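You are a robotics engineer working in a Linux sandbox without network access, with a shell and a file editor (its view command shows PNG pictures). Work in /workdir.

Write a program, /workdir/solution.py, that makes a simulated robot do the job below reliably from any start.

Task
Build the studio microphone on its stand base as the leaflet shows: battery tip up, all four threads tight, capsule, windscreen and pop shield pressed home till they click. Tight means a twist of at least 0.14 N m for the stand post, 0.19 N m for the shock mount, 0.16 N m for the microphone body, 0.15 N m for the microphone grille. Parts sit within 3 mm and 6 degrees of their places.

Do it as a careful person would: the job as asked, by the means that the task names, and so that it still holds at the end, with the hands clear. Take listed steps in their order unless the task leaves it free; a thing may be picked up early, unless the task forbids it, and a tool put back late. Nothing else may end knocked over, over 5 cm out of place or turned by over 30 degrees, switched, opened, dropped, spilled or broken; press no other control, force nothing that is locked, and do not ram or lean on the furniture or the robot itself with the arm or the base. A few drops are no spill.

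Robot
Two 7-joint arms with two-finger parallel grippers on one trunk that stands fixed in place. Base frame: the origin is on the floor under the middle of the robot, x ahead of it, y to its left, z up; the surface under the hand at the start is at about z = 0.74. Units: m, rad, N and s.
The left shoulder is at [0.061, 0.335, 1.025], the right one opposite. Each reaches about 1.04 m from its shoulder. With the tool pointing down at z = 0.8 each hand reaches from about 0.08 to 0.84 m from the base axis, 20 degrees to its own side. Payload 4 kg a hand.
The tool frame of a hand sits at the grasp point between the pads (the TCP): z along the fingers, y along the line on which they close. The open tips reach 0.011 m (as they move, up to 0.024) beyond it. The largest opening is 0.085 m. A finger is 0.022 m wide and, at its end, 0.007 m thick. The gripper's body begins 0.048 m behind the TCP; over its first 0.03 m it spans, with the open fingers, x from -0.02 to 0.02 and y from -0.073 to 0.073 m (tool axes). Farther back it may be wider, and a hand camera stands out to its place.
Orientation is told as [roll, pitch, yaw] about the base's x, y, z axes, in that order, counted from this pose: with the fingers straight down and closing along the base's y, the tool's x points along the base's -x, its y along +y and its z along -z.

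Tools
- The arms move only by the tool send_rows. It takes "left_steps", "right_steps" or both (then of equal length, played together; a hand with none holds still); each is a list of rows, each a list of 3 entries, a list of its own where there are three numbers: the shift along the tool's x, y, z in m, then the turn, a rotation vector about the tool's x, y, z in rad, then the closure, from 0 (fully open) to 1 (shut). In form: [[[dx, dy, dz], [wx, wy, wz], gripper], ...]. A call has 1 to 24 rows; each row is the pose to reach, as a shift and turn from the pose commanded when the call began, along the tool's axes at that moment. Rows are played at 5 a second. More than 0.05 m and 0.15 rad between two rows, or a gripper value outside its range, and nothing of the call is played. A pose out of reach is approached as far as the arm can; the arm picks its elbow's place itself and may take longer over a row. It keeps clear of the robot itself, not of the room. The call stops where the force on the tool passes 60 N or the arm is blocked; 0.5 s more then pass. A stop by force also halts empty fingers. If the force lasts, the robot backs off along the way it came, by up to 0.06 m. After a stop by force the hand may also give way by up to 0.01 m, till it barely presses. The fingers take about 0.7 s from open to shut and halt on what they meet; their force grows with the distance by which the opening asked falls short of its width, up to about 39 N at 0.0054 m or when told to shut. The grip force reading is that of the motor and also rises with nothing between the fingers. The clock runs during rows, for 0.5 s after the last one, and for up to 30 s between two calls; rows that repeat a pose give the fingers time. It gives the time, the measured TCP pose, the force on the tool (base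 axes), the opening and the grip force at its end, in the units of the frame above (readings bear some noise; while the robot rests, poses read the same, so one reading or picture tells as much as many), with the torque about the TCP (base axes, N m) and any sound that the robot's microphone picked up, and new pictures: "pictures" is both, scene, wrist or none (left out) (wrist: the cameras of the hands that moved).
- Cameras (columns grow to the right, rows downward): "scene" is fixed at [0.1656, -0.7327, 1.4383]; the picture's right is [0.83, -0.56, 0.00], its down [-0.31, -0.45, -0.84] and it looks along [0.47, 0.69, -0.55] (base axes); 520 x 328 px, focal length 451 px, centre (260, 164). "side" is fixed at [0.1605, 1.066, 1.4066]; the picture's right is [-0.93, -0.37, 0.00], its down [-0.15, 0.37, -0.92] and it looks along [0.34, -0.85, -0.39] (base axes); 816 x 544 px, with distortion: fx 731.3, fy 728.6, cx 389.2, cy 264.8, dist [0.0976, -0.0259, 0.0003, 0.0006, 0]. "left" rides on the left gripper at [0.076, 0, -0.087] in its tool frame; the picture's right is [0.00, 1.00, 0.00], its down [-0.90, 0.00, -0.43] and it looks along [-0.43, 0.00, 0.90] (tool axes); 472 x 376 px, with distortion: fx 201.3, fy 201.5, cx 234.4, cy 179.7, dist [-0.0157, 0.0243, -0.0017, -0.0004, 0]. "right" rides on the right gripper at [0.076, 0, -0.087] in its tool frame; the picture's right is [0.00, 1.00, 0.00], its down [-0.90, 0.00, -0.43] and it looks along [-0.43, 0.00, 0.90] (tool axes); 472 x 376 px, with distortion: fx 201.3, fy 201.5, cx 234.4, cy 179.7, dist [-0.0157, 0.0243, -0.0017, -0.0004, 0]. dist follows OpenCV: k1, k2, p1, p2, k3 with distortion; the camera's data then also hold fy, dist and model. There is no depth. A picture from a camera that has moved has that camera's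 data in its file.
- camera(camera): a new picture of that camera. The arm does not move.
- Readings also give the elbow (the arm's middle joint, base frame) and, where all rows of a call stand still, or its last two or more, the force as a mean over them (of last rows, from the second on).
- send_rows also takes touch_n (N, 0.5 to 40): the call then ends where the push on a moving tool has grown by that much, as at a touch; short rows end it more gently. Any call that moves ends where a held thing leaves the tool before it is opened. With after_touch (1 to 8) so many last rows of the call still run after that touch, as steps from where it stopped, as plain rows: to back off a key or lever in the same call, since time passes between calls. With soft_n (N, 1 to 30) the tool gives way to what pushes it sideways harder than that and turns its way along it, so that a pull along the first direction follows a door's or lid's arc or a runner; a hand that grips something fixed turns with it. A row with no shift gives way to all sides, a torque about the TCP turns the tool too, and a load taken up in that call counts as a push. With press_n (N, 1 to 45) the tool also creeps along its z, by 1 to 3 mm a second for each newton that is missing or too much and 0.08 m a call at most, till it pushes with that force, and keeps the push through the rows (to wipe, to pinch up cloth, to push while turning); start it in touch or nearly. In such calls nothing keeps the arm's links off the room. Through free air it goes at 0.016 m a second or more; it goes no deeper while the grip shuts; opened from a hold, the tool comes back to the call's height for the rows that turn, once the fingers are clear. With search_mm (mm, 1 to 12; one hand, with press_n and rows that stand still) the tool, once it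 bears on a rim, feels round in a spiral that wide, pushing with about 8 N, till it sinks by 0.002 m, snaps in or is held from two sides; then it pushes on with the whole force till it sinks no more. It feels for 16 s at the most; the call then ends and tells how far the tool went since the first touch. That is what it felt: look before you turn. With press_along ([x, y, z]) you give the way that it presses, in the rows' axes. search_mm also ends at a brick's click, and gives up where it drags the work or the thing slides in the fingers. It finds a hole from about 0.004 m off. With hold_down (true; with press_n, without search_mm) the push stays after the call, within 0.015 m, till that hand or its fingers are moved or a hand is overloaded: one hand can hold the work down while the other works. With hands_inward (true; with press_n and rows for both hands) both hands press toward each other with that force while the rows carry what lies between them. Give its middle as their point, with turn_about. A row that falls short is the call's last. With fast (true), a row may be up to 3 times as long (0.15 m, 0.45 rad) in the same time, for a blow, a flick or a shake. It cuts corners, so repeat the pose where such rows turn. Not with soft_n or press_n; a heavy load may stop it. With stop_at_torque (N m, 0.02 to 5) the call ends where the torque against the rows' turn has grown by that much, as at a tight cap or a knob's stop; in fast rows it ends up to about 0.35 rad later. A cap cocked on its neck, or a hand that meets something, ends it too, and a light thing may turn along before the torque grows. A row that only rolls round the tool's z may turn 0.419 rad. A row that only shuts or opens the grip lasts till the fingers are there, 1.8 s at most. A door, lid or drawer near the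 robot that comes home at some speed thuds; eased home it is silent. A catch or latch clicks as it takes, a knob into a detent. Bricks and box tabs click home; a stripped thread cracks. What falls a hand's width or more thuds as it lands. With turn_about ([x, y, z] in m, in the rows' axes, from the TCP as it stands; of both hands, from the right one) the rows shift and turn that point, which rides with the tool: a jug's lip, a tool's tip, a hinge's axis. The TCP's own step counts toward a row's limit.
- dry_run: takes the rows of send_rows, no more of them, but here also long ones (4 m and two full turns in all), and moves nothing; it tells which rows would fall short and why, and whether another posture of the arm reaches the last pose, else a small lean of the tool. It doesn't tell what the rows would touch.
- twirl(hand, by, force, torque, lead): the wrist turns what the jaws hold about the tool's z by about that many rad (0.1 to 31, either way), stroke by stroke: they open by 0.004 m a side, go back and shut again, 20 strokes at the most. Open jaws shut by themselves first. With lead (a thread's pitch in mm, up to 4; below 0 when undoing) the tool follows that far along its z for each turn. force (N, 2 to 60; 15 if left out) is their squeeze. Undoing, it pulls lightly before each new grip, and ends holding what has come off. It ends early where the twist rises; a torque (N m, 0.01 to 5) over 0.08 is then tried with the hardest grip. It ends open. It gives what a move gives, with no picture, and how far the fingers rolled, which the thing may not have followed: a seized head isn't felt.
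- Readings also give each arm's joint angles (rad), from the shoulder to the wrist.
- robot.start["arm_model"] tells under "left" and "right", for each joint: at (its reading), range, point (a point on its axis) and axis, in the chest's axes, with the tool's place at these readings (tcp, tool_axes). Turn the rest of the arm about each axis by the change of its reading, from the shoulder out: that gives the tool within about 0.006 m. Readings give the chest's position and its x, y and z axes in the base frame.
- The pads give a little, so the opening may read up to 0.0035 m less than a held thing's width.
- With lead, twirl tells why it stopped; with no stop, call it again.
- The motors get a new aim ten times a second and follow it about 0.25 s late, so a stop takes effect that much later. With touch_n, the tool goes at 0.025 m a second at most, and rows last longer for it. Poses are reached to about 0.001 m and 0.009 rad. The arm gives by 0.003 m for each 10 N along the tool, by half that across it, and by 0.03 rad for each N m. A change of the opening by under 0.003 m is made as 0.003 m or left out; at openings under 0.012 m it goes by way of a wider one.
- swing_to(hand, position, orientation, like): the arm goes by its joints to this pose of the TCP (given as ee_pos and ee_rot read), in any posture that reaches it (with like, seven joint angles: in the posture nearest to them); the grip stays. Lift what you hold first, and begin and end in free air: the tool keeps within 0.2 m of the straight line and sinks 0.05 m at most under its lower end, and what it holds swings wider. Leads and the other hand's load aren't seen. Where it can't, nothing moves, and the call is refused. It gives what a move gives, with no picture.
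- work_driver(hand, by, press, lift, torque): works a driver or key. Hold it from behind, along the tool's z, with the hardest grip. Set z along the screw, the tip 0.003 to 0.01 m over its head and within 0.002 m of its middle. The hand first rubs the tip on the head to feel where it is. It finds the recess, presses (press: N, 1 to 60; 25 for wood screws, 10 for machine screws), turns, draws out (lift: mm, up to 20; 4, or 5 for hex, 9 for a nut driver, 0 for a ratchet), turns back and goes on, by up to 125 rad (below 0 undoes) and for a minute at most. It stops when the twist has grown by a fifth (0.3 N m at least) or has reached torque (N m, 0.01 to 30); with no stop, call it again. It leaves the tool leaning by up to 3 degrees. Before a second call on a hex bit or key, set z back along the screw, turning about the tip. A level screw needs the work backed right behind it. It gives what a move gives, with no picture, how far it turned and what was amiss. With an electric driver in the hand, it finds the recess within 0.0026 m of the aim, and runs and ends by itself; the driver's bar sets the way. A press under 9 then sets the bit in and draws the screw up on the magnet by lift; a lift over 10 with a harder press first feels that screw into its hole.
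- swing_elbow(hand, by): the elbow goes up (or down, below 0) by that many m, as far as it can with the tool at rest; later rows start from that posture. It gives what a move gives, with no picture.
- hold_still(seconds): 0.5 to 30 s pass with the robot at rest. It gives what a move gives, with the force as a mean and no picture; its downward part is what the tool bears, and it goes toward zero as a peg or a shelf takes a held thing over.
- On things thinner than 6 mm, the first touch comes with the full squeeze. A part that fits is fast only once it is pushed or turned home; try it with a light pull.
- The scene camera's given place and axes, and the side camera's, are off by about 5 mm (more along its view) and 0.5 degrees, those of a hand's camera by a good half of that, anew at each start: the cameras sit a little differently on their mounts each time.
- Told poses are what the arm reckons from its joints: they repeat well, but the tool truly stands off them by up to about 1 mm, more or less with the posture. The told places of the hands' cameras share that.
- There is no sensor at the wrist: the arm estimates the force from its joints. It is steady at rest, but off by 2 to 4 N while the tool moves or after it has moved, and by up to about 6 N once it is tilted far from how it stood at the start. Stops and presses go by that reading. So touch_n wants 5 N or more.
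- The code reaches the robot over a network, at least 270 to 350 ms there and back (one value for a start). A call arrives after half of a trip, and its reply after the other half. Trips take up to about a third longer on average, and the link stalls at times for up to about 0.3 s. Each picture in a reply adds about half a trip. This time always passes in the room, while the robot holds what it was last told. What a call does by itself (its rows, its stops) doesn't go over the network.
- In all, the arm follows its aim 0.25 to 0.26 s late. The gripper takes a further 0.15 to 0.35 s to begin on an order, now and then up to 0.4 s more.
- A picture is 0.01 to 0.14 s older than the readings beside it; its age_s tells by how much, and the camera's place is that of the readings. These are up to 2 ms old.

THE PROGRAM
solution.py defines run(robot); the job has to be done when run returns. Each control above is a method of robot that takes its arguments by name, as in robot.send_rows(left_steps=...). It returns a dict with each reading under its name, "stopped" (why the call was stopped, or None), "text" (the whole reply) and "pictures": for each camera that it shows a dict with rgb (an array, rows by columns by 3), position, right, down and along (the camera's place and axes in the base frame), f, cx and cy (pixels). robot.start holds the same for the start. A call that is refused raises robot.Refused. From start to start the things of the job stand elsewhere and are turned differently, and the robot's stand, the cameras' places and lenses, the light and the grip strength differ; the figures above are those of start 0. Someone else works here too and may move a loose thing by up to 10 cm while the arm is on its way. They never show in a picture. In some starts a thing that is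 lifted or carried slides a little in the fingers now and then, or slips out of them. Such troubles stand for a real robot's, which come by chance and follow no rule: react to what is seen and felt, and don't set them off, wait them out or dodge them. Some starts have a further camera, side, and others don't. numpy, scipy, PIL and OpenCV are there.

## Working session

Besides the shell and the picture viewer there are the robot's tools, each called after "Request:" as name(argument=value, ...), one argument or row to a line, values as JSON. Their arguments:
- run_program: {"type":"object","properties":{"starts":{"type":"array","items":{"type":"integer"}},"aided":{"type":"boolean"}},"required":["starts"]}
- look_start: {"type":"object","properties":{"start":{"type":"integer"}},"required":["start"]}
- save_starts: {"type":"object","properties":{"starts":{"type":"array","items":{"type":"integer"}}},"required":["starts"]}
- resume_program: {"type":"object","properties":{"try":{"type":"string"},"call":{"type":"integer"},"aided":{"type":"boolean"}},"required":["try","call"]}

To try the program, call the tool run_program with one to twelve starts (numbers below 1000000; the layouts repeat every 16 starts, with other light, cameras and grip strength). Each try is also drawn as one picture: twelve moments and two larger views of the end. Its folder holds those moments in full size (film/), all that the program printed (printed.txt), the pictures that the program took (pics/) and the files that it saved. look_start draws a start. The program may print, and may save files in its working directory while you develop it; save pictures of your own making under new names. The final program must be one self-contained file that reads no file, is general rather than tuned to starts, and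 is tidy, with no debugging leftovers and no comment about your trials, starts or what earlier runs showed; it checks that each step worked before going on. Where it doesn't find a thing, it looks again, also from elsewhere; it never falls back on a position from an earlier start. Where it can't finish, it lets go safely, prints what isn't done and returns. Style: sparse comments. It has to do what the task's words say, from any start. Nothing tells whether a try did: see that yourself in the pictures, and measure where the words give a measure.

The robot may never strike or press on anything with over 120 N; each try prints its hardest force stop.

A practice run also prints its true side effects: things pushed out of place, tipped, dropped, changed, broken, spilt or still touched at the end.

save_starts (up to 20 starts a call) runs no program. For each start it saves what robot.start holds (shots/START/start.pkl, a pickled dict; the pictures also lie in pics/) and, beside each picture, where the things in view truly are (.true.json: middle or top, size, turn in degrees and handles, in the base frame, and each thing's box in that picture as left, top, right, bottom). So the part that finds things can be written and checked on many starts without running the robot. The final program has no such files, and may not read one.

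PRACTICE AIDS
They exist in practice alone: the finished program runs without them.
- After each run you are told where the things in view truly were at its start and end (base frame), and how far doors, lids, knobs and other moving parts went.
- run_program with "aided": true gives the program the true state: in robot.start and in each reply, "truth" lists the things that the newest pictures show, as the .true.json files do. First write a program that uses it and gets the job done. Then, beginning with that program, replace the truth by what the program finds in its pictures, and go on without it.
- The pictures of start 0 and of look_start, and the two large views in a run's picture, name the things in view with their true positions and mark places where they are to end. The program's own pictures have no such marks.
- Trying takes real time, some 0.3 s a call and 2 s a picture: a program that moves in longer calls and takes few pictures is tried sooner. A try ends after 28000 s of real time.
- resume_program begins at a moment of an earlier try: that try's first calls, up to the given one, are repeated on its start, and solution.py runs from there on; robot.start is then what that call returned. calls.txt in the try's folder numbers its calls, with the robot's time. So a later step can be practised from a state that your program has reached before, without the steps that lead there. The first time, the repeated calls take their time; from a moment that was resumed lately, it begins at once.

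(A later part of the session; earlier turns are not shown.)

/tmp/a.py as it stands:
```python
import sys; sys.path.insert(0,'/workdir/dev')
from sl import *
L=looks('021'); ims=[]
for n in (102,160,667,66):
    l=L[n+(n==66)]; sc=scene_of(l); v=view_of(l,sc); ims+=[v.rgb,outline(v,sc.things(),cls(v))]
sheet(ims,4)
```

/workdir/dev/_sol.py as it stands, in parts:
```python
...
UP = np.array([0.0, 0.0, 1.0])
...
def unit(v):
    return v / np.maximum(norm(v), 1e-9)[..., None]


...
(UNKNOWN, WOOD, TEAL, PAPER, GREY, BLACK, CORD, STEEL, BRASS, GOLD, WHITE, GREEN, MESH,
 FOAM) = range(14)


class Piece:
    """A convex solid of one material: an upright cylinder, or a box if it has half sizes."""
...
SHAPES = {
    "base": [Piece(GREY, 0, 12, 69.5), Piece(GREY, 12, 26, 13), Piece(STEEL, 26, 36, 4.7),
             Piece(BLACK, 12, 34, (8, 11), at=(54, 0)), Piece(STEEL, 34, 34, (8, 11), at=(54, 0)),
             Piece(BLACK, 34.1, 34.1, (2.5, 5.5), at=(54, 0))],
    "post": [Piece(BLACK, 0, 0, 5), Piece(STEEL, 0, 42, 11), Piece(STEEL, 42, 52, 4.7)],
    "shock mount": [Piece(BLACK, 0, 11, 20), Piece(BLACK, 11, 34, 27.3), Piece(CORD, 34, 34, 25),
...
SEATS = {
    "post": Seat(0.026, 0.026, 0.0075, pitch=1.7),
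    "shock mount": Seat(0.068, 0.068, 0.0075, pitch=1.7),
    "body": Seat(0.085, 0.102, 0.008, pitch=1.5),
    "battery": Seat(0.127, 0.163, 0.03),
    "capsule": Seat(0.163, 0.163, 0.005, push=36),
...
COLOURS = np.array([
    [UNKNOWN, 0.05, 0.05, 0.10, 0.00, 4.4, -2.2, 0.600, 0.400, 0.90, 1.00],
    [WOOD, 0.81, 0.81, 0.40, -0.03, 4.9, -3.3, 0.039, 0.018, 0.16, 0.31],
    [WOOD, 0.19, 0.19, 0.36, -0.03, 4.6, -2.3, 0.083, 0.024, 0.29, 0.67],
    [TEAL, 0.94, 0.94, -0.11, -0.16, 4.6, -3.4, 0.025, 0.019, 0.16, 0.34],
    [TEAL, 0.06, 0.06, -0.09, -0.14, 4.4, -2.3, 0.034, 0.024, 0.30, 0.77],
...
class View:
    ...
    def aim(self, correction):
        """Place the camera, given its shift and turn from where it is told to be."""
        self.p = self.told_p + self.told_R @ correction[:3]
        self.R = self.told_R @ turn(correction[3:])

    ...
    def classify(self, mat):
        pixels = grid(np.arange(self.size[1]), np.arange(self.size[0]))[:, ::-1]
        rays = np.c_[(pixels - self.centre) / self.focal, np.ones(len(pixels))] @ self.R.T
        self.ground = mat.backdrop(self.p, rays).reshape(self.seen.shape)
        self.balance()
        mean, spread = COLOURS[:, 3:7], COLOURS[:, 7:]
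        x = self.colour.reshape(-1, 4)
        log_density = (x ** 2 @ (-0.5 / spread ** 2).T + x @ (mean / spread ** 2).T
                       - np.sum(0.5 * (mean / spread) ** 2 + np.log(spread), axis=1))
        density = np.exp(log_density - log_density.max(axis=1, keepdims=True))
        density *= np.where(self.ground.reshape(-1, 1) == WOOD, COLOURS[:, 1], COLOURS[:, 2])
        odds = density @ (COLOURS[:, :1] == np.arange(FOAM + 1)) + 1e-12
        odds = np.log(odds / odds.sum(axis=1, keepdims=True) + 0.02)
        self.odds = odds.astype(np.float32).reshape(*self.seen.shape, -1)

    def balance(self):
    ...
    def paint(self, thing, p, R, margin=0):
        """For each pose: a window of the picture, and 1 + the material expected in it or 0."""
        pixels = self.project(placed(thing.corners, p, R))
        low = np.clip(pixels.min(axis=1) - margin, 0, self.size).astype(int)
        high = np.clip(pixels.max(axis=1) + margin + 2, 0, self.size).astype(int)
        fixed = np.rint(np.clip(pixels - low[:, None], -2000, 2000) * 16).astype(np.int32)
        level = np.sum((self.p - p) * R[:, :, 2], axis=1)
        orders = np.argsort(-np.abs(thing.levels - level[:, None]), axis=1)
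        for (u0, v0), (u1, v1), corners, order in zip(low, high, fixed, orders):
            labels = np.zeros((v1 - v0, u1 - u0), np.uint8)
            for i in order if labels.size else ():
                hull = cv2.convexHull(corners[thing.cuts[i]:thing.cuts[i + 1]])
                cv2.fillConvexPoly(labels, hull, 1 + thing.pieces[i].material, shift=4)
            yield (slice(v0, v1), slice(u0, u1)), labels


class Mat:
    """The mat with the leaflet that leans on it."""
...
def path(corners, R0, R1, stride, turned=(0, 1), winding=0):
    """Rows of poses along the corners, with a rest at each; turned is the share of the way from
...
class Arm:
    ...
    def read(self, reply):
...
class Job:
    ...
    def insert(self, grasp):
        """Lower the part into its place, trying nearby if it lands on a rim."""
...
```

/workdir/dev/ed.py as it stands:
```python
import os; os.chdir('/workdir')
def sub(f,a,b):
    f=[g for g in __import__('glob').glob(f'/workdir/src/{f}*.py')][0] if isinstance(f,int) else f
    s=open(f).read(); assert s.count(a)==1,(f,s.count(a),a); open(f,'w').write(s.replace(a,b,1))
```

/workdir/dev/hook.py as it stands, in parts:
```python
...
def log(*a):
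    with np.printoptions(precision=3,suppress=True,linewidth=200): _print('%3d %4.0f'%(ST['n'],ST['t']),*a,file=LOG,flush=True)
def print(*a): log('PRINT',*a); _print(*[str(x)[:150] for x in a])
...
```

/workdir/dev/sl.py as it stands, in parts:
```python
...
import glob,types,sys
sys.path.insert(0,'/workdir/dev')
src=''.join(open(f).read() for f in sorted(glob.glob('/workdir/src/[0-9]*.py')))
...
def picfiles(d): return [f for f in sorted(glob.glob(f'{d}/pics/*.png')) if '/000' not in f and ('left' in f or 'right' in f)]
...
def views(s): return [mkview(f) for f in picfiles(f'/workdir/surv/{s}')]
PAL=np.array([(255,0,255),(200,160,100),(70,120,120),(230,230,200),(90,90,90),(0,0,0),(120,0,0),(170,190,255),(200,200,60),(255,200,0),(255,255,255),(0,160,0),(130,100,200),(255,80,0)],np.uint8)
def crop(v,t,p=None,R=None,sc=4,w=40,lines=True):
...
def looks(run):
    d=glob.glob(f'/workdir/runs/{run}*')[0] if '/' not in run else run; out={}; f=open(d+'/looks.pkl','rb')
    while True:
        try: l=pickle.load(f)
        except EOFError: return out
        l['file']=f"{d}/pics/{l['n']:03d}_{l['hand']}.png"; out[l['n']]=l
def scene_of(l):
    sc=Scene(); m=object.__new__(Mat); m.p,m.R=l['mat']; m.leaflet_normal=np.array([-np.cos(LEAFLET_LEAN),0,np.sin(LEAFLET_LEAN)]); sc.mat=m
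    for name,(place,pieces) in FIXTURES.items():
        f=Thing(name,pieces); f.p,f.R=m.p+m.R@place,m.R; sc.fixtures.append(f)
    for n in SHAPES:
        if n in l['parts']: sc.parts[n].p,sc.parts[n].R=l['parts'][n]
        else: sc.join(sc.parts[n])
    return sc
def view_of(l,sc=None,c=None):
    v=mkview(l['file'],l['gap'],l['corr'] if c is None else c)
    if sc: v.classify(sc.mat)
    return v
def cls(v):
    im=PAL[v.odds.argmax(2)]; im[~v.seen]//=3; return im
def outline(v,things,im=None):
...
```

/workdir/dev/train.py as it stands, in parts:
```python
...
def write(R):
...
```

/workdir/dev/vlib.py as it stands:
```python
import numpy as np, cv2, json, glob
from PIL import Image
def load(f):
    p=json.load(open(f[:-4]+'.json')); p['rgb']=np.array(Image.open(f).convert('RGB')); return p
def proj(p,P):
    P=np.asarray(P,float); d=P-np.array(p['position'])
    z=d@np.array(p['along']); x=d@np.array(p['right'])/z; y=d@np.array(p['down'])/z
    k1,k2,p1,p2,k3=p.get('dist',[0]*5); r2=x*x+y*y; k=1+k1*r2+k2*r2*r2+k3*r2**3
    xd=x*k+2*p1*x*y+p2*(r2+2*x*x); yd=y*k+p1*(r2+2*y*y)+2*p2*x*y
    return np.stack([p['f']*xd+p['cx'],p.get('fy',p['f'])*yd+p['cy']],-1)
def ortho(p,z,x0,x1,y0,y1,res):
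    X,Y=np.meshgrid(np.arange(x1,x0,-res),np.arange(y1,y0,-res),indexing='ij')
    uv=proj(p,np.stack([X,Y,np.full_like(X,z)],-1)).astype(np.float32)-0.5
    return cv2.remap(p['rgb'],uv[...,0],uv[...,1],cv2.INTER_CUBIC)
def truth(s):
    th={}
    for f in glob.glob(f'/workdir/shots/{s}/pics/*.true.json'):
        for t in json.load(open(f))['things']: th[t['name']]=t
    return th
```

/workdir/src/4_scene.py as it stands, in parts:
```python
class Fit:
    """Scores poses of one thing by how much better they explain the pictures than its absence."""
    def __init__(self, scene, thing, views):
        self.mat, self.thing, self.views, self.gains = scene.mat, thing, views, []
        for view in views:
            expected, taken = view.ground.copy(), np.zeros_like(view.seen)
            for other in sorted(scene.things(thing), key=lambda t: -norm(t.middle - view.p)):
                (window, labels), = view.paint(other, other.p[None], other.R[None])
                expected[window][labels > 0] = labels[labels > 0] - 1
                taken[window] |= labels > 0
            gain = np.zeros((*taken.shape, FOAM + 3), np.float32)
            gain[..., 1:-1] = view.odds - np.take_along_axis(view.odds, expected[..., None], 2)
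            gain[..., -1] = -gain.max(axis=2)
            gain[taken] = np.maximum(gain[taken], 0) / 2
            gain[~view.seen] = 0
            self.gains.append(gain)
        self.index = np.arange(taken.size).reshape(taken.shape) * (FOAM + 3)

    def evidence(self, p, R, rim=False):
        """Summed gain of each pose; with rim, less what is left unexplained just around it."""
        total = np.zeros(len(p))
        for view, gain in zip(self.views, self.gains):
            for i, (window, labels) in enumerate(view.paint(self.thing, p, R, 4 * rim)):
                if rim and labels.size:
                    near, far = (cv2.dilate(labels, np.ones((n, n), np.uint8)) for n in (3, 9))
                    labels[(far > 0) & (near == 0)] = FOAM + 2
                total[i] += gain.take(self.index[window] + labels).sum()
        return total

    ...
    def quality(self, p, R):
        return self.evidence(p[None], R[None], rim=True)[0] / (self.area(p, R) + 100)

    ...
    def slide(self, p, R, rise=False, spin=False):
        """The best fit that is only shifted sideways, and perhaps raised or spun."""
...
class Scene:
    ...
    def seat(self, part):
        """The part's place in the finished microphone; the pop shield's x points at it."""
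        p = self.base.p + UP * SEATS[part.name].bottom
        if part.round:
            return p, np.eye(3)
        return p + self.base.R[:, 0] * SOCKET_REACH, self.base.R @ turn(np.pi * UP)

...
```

```bash
cd /workdir; export OMP_NUM_THREADS=1 OPENBLAS_NUM_THREADS=1; python3 - <<'E'
import sys; sys.path.insert(0,'/workdir/dev')
from ed import *
sub('dev/sl.py','''        except EOFError: return out
        l['file']=f"{d}/pics/{l['n']:03d}_{l['hand']}.png"; out[l['n']]=l
''','''        except EOFError: break
        out[l['n']]=l
    F=sorted(picfiles(d),key=lambda f:int(f.split('/')[-1].split('_')[0]))[-len(out):]
    for l,f in zip(out.values(),F): l['file']=f; assert l['hand'] in f
    return out
''')
E
python3 /tmp/a.py
```

```text
(no output)
```

View /tmp/m.png

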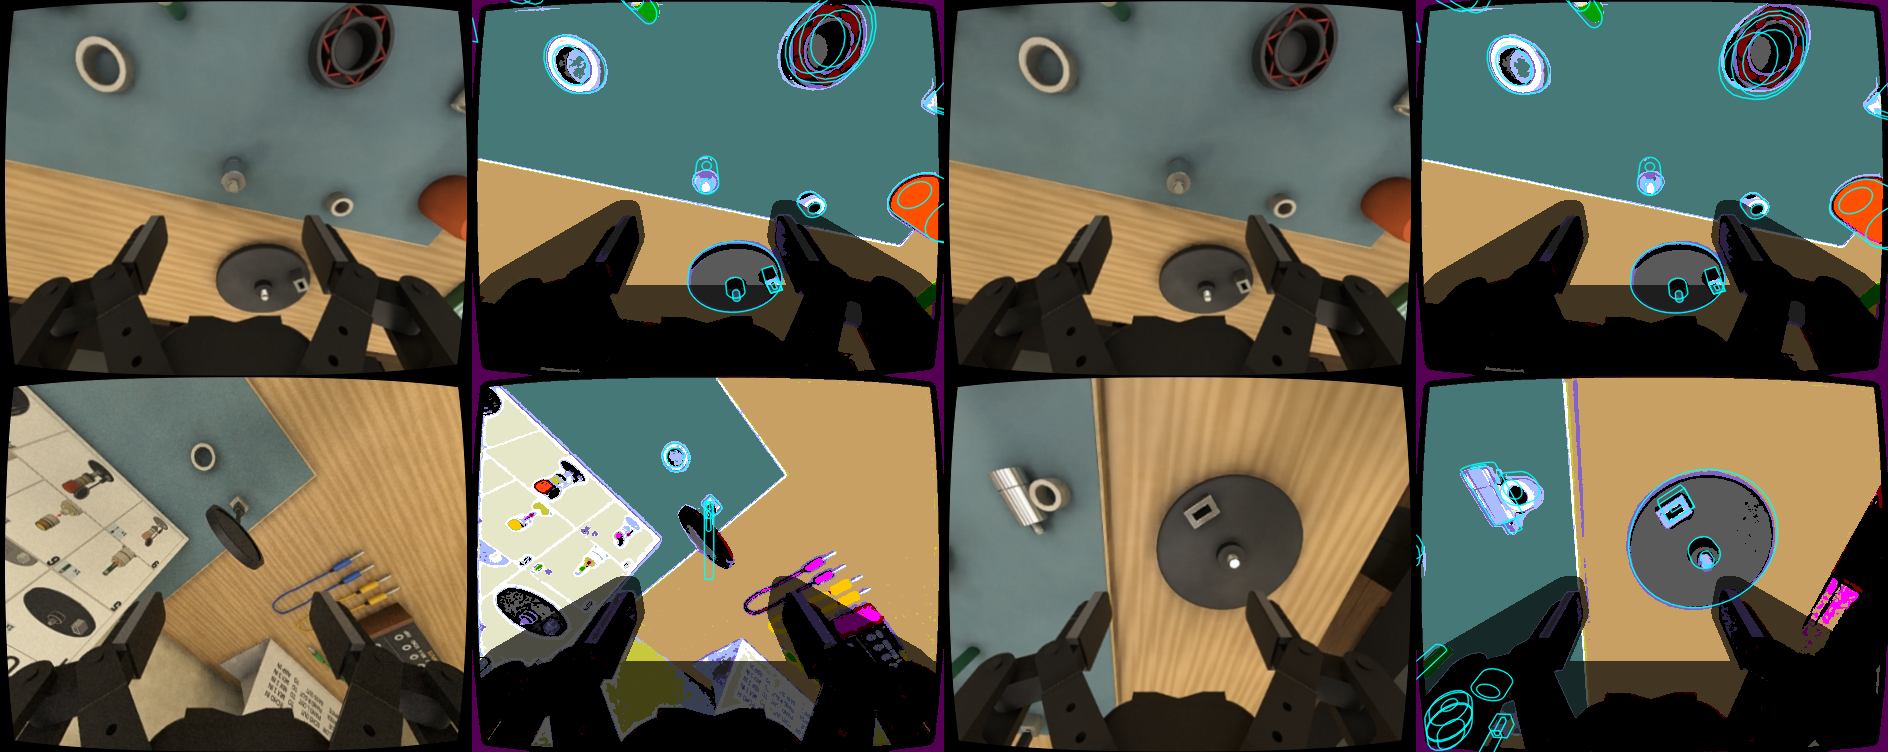

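```bash
cd /workdir; export OMP_NUM_THREADS=1 OPENBLAS_NUM_THREADS=1; python3 - <<'E'
import sys; sys.path.insert(0,'/workdir/dev')
from ed import *
sub(1,''' FOAM) = range(14)
''',''' FOAM, MIRROR) = range(15)
METALS = [STEEL, BRASS, GOLD]
''')
sub(3,'''        odds = density @ (COLOURS[:, :1] == np.arange(FOAM + 1)) + 1e-12
        odds = np.log(odds / odds.sum(axis=1, keepdims=True) + 0.02)
        self.odds = odds.astype(np.float32).reshape(*self.seen.shape, -1)
''','''        odds = density @ (COLOURS[:, :1] == np.arange(MIRROR + 1)) + 1e-12
        odds /= odds.sum(axis=1, keepdims=True)
        # The side of upright metal mostly mirrors what it stands on.
        odds[:, MIRROR] = (0.3 * odds[:, [*METALS, GREY, BLACK, MESH]].sum(axis=1)
                           + 0.7 * odds[:, [WOOD, TEAL]].sum(axis=1))
        self.odds = np.log(odds + 0.02).astype(np.float32).reshape(*self.seen.shape, -1)
''')
sub(3,'''        level = np.sum((self.p - p) * R[:, :, 2], axis=1)
        orders = np.argsort(-np.abs(thing.levels - level[:, None]), axis=1)
        for (u0, v0), (u1, v1), corners, order in zip(low, high, fixed, orders):
            labels = np.zeros((v1 - v0, u1 - u0), np.uint8)
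            for i in order if labels.size else ():
                hull = cv2.convexHull(corners[thing.cuts[i]:thing.cuts[i + 1]])
                cv2.fillConvexPoly(labels, hull, 1 + thing.pieces[i].material, shift=4)
            yield''','''        level = np.sum((self.p - p) * R[:, :, 2], axis=1)
        orders = np.argsort(-np.abs(thing.levels - level[:, None]), axis=1)
        for (u0, v0), (u1, v1), corners, order, up in zip(low, high, fixed, orders, R[:, 2, 2]):
            labels = np.zeros((v1 - v0, u1 - u0), np.uint8)
            for i in order if labels.size else ():
                outline, material = corners[thing.cuts[i]:thing.cuts[i + 1]], thing.pieces[i].material
                if material in METALS and abs(up) > 0.8:
                    cv2.fillConvexPoly(labels, cv2.convexHull(outline), 1 + MIRROR, shift=4)
                    outline = outline.reshape(2, -1, 2)[int(up > 0)]
                cv2.fillConvexPoly(labels, cv2.convexHull(outline), 1 + material, shift=4)
            yield''')
s=open('src/4_scene.py').read().replace('FOAM + 3','MIRROR + 3').replace('FOAM + 2','MIRROR + 2'); open('src/4_scene.py','w').write(s)
sub('dev/sl.py','(255,80,0)]','(255,80,0),(0,255,255)]')
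sub('dev/sl.py','v.odds.argmax(2)','v.odds[...,:-1].argmax(2)')
E
cat > dev/t8.py <<'E'
"""calibration study"""
from sl import *
np.set_printoptions(precision=1,suppress=True,linewidth=200)
run=sys.argv[1]; L=looks(run); ns=[n for n in L if L[n]['mat'] is not None]; ns=ns[1:]
def calib(sc,V,c,sz):
    base=sc.base
    for it in range(3):
        rows=[];e=[]
        for v in V:
            v.aim(c); p,base.R=Fit(sc,base,[v]).slide(base.p,base.R,rise=True,spin=True)
            ray=p+.012*UP-v.p; d=unit(ray); W=(np.eye(3)-np.outer(d,d))/.0002+np.outer(d,d)/sz
            rows.append(W@np.c_[-v.R,-np.cross(v.R.T,ray).T,np.eye(3)[:,:2]]); e.append(W@(p-base.p))
            if it==2: print('   res',(p-base.p)@v.R*1e3)
        prior=np.eye(6,8)/np.array([.003,.003,.004,.006,.006,.006])[:,None]
        ch=np.linalg.lstsq(np.concatenate([*rows,prior]),np.concatenate([*e,-prior[:,:6]@c]),rcond=None)[0]
        c=c+ch[:6]; base.p=base.p+[*ch[6:],0]
    return c
for r in (69.5,70):
    SHAPES['base'][0]=Piece(GREY,0,12,r)
    ids=[55,57,60,62,65,67]; sc=scene_of(L[67]); V=[view_of(L[n],sc) for n in ids]
    c=calib(sc,V,np.zeros(6),.001); print(r,c*1e3,sc.base.p*1e3)
    for n,pair in zip(SEATS,[(352,355),(397,400),(444,447),(484,487),(548,551),(612,615),(661,664)]):
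        sc=scene_of(L[pair[1]]); V=[view_of(L[k],sc,c) for k in pair]; part=sc.parts[n]
        sc.base.p,sc.base.R=Fit(sc,sc.base,V).slide(sc.base.p,sc.base.R,spin=True); part.p,part.R=sc.seat(part)
        f=Fit(sc,part,V); p,R=f.slide(part.p,part.R,rise=True); print('  ',n,sc.base.p[:2]*1e3,(p-part.p)*1e3,round(f.quality(p,R),1))
E
python3 dev/t8.py 021
```

```text
   res [-0.3 -0.4  3.1]
   res [-0.8  0.4  1.3]
   res [-0.2 -0.8 -0.5]
   res [-0.  -1.1  5.6]
   res [ 0.3 -0.9  5.5]
   res [1.8 0.7 0.8]
69.5 [ 0.8 -1.9 -7.   1.8 -4.2  3.9] [447.8 -50.2 740. ]
   post [447.4 -49.7] [ 0.4 -0.2  2.1] 1.3
   shock mount [448.  -49.5] [ 0.2 -0.8 -1.5] 1.5
   body [447.6 -49.9] [0.2 0.  0.2] 1.4
   battery [448.  -50.1] [0.6 0.  4.5] 0.6
   capsule [448.  -50.3] [0.  0.  0.8] 0.7
   grille [447.8 -51.4] [1.1 0.  0.6] 1.8
   windscreen [447.8 -50.8] [0.6 0.  0. ] 2.4
   res [-0.5 -1.   4.5]
   res [-1.3  0.5  1.1]
   res [-0.3 -0.8 -0.4]
   res [ 0.2 -1.8  7.5]
   res [-0.1 -2.   8.2]
   res [1.3 1.  1.7]
70 [ 1.  -2.7 -8.7 -2.9 -3.9  0.6] [448.2 -50.3 740. ]
   post [447.8 -49.9] [ 0.2 -0.4  2.1] 1.3
   shock mount [448.  -49.7] [ 0.2 -0.4 -0.8] 1.6
   body [447.8 -49.9] [ 0.  -0.2  0.6] 1.4
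   battery [447.8 -50.3] [0.4 0.  4.5] 0.5
   capsule [447.8 -50.3] [-0.4 -0.  -0.2] 0.6
   grille [447.8 -51.2] [ 1.2 -0.2  0.5] 1.8
   windscreen [448.2 -50.6] [ 0.  -0.2  0.6] 2.4
```

```bash
cd /workdir; ls; wc -l src/*.py dev/*.py
```

```text
__pycache__
dev
pics
runs
shots
solution.py
src
start0
surv
   240 src/1_model.py
    37 src/2_colours.py
   141 src/3_vision.py
   185 src/4_scene.py
   112 src/5_arm.py
   236 src/6_plan.py
   305 src/7_job.py
  1256 dev/_sol.py
    27 dev/board0.py
    27 dev/dims.py
     4 dev/ed.py
    96 dev/hook.py
    42 dev/label.py
    14 dev/mont.py
    10 dev/p1.py
    57 dev/sl.py
     8 dev/t1.py
    24 dev/t2.py
    11 dev/t3.py
    19 dev/t4.py
    43 dev/t5.py
    15 dev/t6.py
    15 dev/t7.py
    25 dev/t8.py
    51 dev/train.py
    19 dev/vlib.py
   128 dev/xlib.py
  3147 total
```

```bash
cd /workdir; cat src/1_model.py
```

```text
"""Build the studio microphone on its stand base.

The wrist cameras find the parts by fitting solid models to the colours they see. The base is
set flat on the free strip of desk; each part is stood up, taken from above, and screwed or
pressed onto it. Lengths are in metres, except in the tables of shapes, which are in mm.
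"""
from dataclasses import dataclass

import cv2
import numpy as np
from scipy.spatial.transform import Rotation

DESK, MAT, TRUNK = 0.740, 0.752, 0.15
UP = np.array([0.0, 0.0, 1.0])
TOOL_DOWN = np.diag([-1.0, 1.0, -1.0])
SIDES = {"left": 1, "right": -1}


class Trouble(Exception):
    """A step did not work."""


# ---------------------------------------------------------------- geometry

def norm(v):
    return np.linalg.norm(v, axis=-1)


def unit(v):
    return v / np.maximum(norm(v), 1e-9)[..., None]


def turn(vector):
    return Rotation.from_rotvec(vector).as_matrix()


def angle_between(a, b):
    return np.arccos(np.clip(np.sum(a * b, axis=-1), -1, 1))


def heading(angle):
    return np.stack([np.cos(angle), np.sin(angle), np.zeros_like(angle)], axis=-1)


def frame(z, x):
    """Axes with the given z, and x as near to the given one as can be."""
    z, x = np.broadcast_arrays(unit(z), x)
    y = unit(np.cross(z, x))
    return np.stack([np.cross(y, z), y, z], axis=-1)


def placed(points, p, R):
    return points @ np.swapaxes(R, -1, -2) + p[..., None, :]


def placed_spheres(spheres, p, R):
    centres = placed(spheres[..., :3], p, R)
    return np.concatenate([centres, np.broadcast_to(spheres[..., 3:], (*centres.shape[:-1], 1))], -1)


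def grid(*axes):
    return np.stack(np.meshgrid(*axes, indexing="ij"), axis=-1).reshape(-1, len(axes))


def climb(score, steps, halvings):
    """Pattern search from zero; score takes a batch of parameter vectors."""
    best = np.zeros(len(steps))
    top = score(best[None])[0]
    moves = np.concatenate([np.diag(steps), -np.diag(steps)])
    for _ in range(halvings + 1):
        for _ in range(12):
            gains = score(best + moves) - top
            if gains.max() <= 0:
                break
            joint = best + moves.T @ np.maximum(gains, 0) / gains.max()
            joint_gain = score(joint[None])[0] - top
            best = joint if joint_gain > gains.max() else best + moves[gains.argmax()]
            top += max(joint_gain, gains.max())
        moves = moves / 2
    return best, top


# ---------------------------------------------------------------- shapes

(UNKNOWN, WOOD, TEAL, PAPER, GREY, BLACK, CORD, STEEL, BRASS, GOLD, WHITE, GREEN, MESH,
 FOAM, MIRROR) = range(15)
METALS = [STEEL, BRASS, GOLD]


class Piece:
    """A convex solid of one material: an upright cylinder, or a box if it has half sizes."""

    def __init__(self, material, low, high, size, top=None, at=(0, 0), across=False):
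        self.material, self.round = material, np.isscalar(size)
        self.span, self.size, self.top = np.array([low, high]), size, top
        self.centre = np.array([*at, (low + high) / 2]) / 1000
        self.axes = np.eye(3)[:, [1, 2, 0]] if across else np.eye(3)
        self.half = np.array([*np.broadcast_to(size, 2), (high - low) / 2]) / 1000
        if self.round:
            outline = heading(np.linspace(0, 2 * np.pi, 40 if size > 30 else 20, endpoint=False))
        else:
            outline = grid([-1, 1], [-1, 1], [0])
        taper = 1 if top is None else top / size
        self.ends = (outline - UP) * self.half, (outline * taper + UP) * self.half

    def cut(self, lift, floor, ceiling):
        """What lies between two heights of the cylinder once it is lifted, or None."""
        span = self.span + 1000 * lift
        if span[1] > 1000 * floor + 0.5 and span[0] < 1000 * ceiling + 0.5:
            return Piece(self.material, *np.clip(span, 1000 * floor, 1000 * ceiling), self.size, self.top)
        return None

    def points(self, spacing=1.0):
        share = np.linspace(0, 1, 2 + int(2 * self.half[2] / spacing))[:, None, None]
        points = (self.ends[0] * (1 - share) + self.ends[1] * share).reshape(-1, 3)
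        return placed(points, self.centre, self.axes)

    def distance(self, points):
        q = np.abs((points - self.centre) @ self.axes)
        if self.round:
            q[..., 0], q[..., 1] = np.hypot(q[..., 0], q[..., 1]), -1
        q -= self.half
        return norm(np.maximum(q, 0)) + np.minimum(q.max(axis=-1), 0)


class Thing:
    """Pieces stacked along z from the thing's bottom; p and R place it, p is None if lost."""

    def __init__(self, name, pieces):
        self.name, self.p, self.R = name, None, np.eye(3)
        self.shape(pieces)

    def shape(self, pieces):
        self.pieces = pieces
        corners = [piece.points() for piece in pieces]
        self.corners = np.concatenate(corners)
        self.cuts = np.cumsum([0] + [len(c) for c in corners])
        self.levels = np.array([piece.centre[2] for piece in pieces])
        self.solids = [piece for piece in pieces if piece.half[2] > 0]
        self.skin = np.concatenate([piece.points(0.008) for piece in self.solids])
        self.length = self.corners[:, 2].max()
        self.radius = norm(self.corners[:, :2]).max()
        self.round = all(piece.round for piece in pieces)

    @property
    def axis(self):
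        return self.R[:, 2]

    @property
    def middle(self):
        return self.p + self.axis * self.length / 2

    def moved_by(self, p, R):
        """How far its ends would be from where they are."""
        return max(norm(p - self.p), norm(p - self.p + (R[:, 2] - self.axis) * self.length))

    def distance(self, points):
        """Signed distance of points; beyond a few centimetres only a lower bound."""
        result = norm(points - self.middle) - np.hypot(self.radius, self.length / 2)
        near = result < 0.08
        local = (points[near] - self.p) @ self.R
        result[near] = np.min([piece.distance(local) for piece in self.solids], axis=0)
        return result


SOCKET_REACH = 0.054
SHAPES = {
    "base": [Piece(GREY, 0, 12, 69.5), Piece(GREY, 12, 26, 13), Piece(STEEL, 26, 36, 4.7),
             Piece(BLACK, 12, 34, (8, 11), at=(54, 0)), Piece(STEEL, 34, 34, (8, 11), at=(54, 0)),
             Piece(BLACK, 34.1, 34.1, (2.5, 5.5), at=(54, 0))],
    "post": [Piece(BLACK, 0, 0, 5), Piece(STEEL, 0, 42, 11), Piece(STEEL, 42, 52, 4.7)],
    "shock mount": [Piece(BLACK, 0, 11, 20), Piece(BLACK, 11, 34, 27.3), Piece(CORD, 34, 34, 25),
                    Piece(BLACK, 34.1, 34.1, 17)],
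    "body": [Piece(STEEL, 0, 19, 13.5), Piece(BRASS, 19, 40, 22), Piece(BLACK, 40, 43, 22),
             Piece(BRASS, 43, 68, 22), Piece(GOLD, 68, 78, 18), Piece(BLACK, 78, 78, 7.5)],
    "battery": [Piece(GREEN, 0, 36, 7), Piece(WHITE, 36, 50, 7)],
    "capsule": [Piece(BLACK, 0, 0, 6), Piece(WHITE, 0, 22, 13.2), Piece(GOLD, 22, 34, 12)],
    "grille": [Piece(BLACK, 0, 0, 18.5), Piece(STEEL, 0, 11, 20.7), Piece(MESH, 11, 48, 21.4),
               Piece(MESH, 48, 56, 21.4, top=12)],
    "windscreen": [Piece(BLACK, 0, 0, 18), Piece(FOAM, 0, 45, 28.5), Piece(FOAM, 45, 55, 28.5, top=23)],
    "pop shield": [Piece(STEEL, 0, 18, (2.5, 5.5)), Piece(BLACK, 18, 58, (6, 8)),
                   Piece(BLACK, 58, 138, 3), Piece(BLACK, 174, 182, 40, across=True)],
}


@dataclass
class Seat:
    bottom: float       # of the seated part, over the bottom of the base
    joint: float        # the height from which the part shows
    inside: float       # this near its seat, the part has passed every rim
    pitch: float = 0.0  # of its thread, in mm
    push: float = 0.0   # a force that makes it click home


SEATS = {
    "post": Seat(0.026, 0.026, 0.0075, pitch=1.7),
    "shock mount": Seat(0.068, 0.068, 0.0075, pitch=1.7),
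    "body": Seat(0.085, 0.102, 0.008, pitch=1.5),
    "battery": Seat(0.127, 0.163, 0.03),
    "capsule": Seat(0.163, 0.163, 0.005, push=36),
    "grille": Seat(0.155, 0.155, 0.0058, pitch=1.2),
    "windscreen": Seat(0.1665, 0.1665, 0.06, push=20),
    "pop shield": Seat(0.016, 0.034, 0.011, push=34),
}

# The mat's own axes: x from its front edge toward the leaflet, y to the left, z from its top.
MAT_HALF_WIDTH = 0.275
LEAFLET_FOOT, LEAFLET_HALF_WIDTH, LEAFLET_LEAN = 0.25, 0.215, np.radians(32)
LEAFLET_TOP, OTHER_LEAFLETS, WALL = 0.28, 0.36, 0.47
HOLDER = np.array([0.124, 0.228, 0.0])
FIXTURES = {
    "small ring": ((0.035, -0.126, 0), [Piece(WHITE, 0, 16, 12), Piece(BLACK, 16, 16, 7)]),
    "large ring": ((0.115, 0.129, 0), [Piece(WHITE, 0, 16, 20.5), Piece(TEAL, 16, 16, 14)]),
    "holder": (HOLDER, [Piece(WHITE, 0, 17, (10, 14))]),
}

WIDEST = 0.085
CAMERA_PLACE, CAMERA_ALONG = np.array([0.076, 0.0, -0.087]), unit(np.array([-0.43, 0.0, 0.903]))

# Rows of x, y, z in the tool's axes and a radius; a finger's are from the inner edge of its tip.
FINGER = np.array([(x * side, y, z, 0) for side in (-1, 0, 1) for x, y, z in (
    (11, 0, 0), (11, 7, 0), (11, 0, -18), (11, 8, -14), (11, 0, -36), (12, 15, -24),
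    (14, 20, -38), (14, 31, -50), (14, 31, -64), (20, 10, -56))]) / 1000
PALM = np.array([(0, y, -68, 21) for y in (-45, -22, 0, 22, 45)]
                + [(0, 0, z, 42) for z in (-100, -125)]
                + [(0, 0, z, 52) for z in (-160, -200, -240, -280, -320)]
                + [(82, 0, -97, 23), (56, 0, -114, 12), (-41, 0, -94, 21), (-41, 0, -112, 21)]
                + [(62, y, -155, 24) for y in (-28, 0, 28)]) / 1000


def tip_reach(gap):
    return np.sqrt(0.0575 ** 2 - (gap / 2 - 0.0057) ** 2) - 0.033


def hand_spheres(gap):
    """The hand as spheres in its tool axes, for one opening or an array of them."""
    gap = np.asarray(gap, float)[..., None, None]
    finger = FINGER + gap / 2 * [0, 1, 0, 0] + tip_reach(gap) * [0, 0, 1, 0]
    palm = np.broadcast_to(PALM, (*finger.shape[:-2], *PALM.shape))
    return np.concatenate([finger, finger * [1, -1, 1, 1], palm], axis=-2)
```

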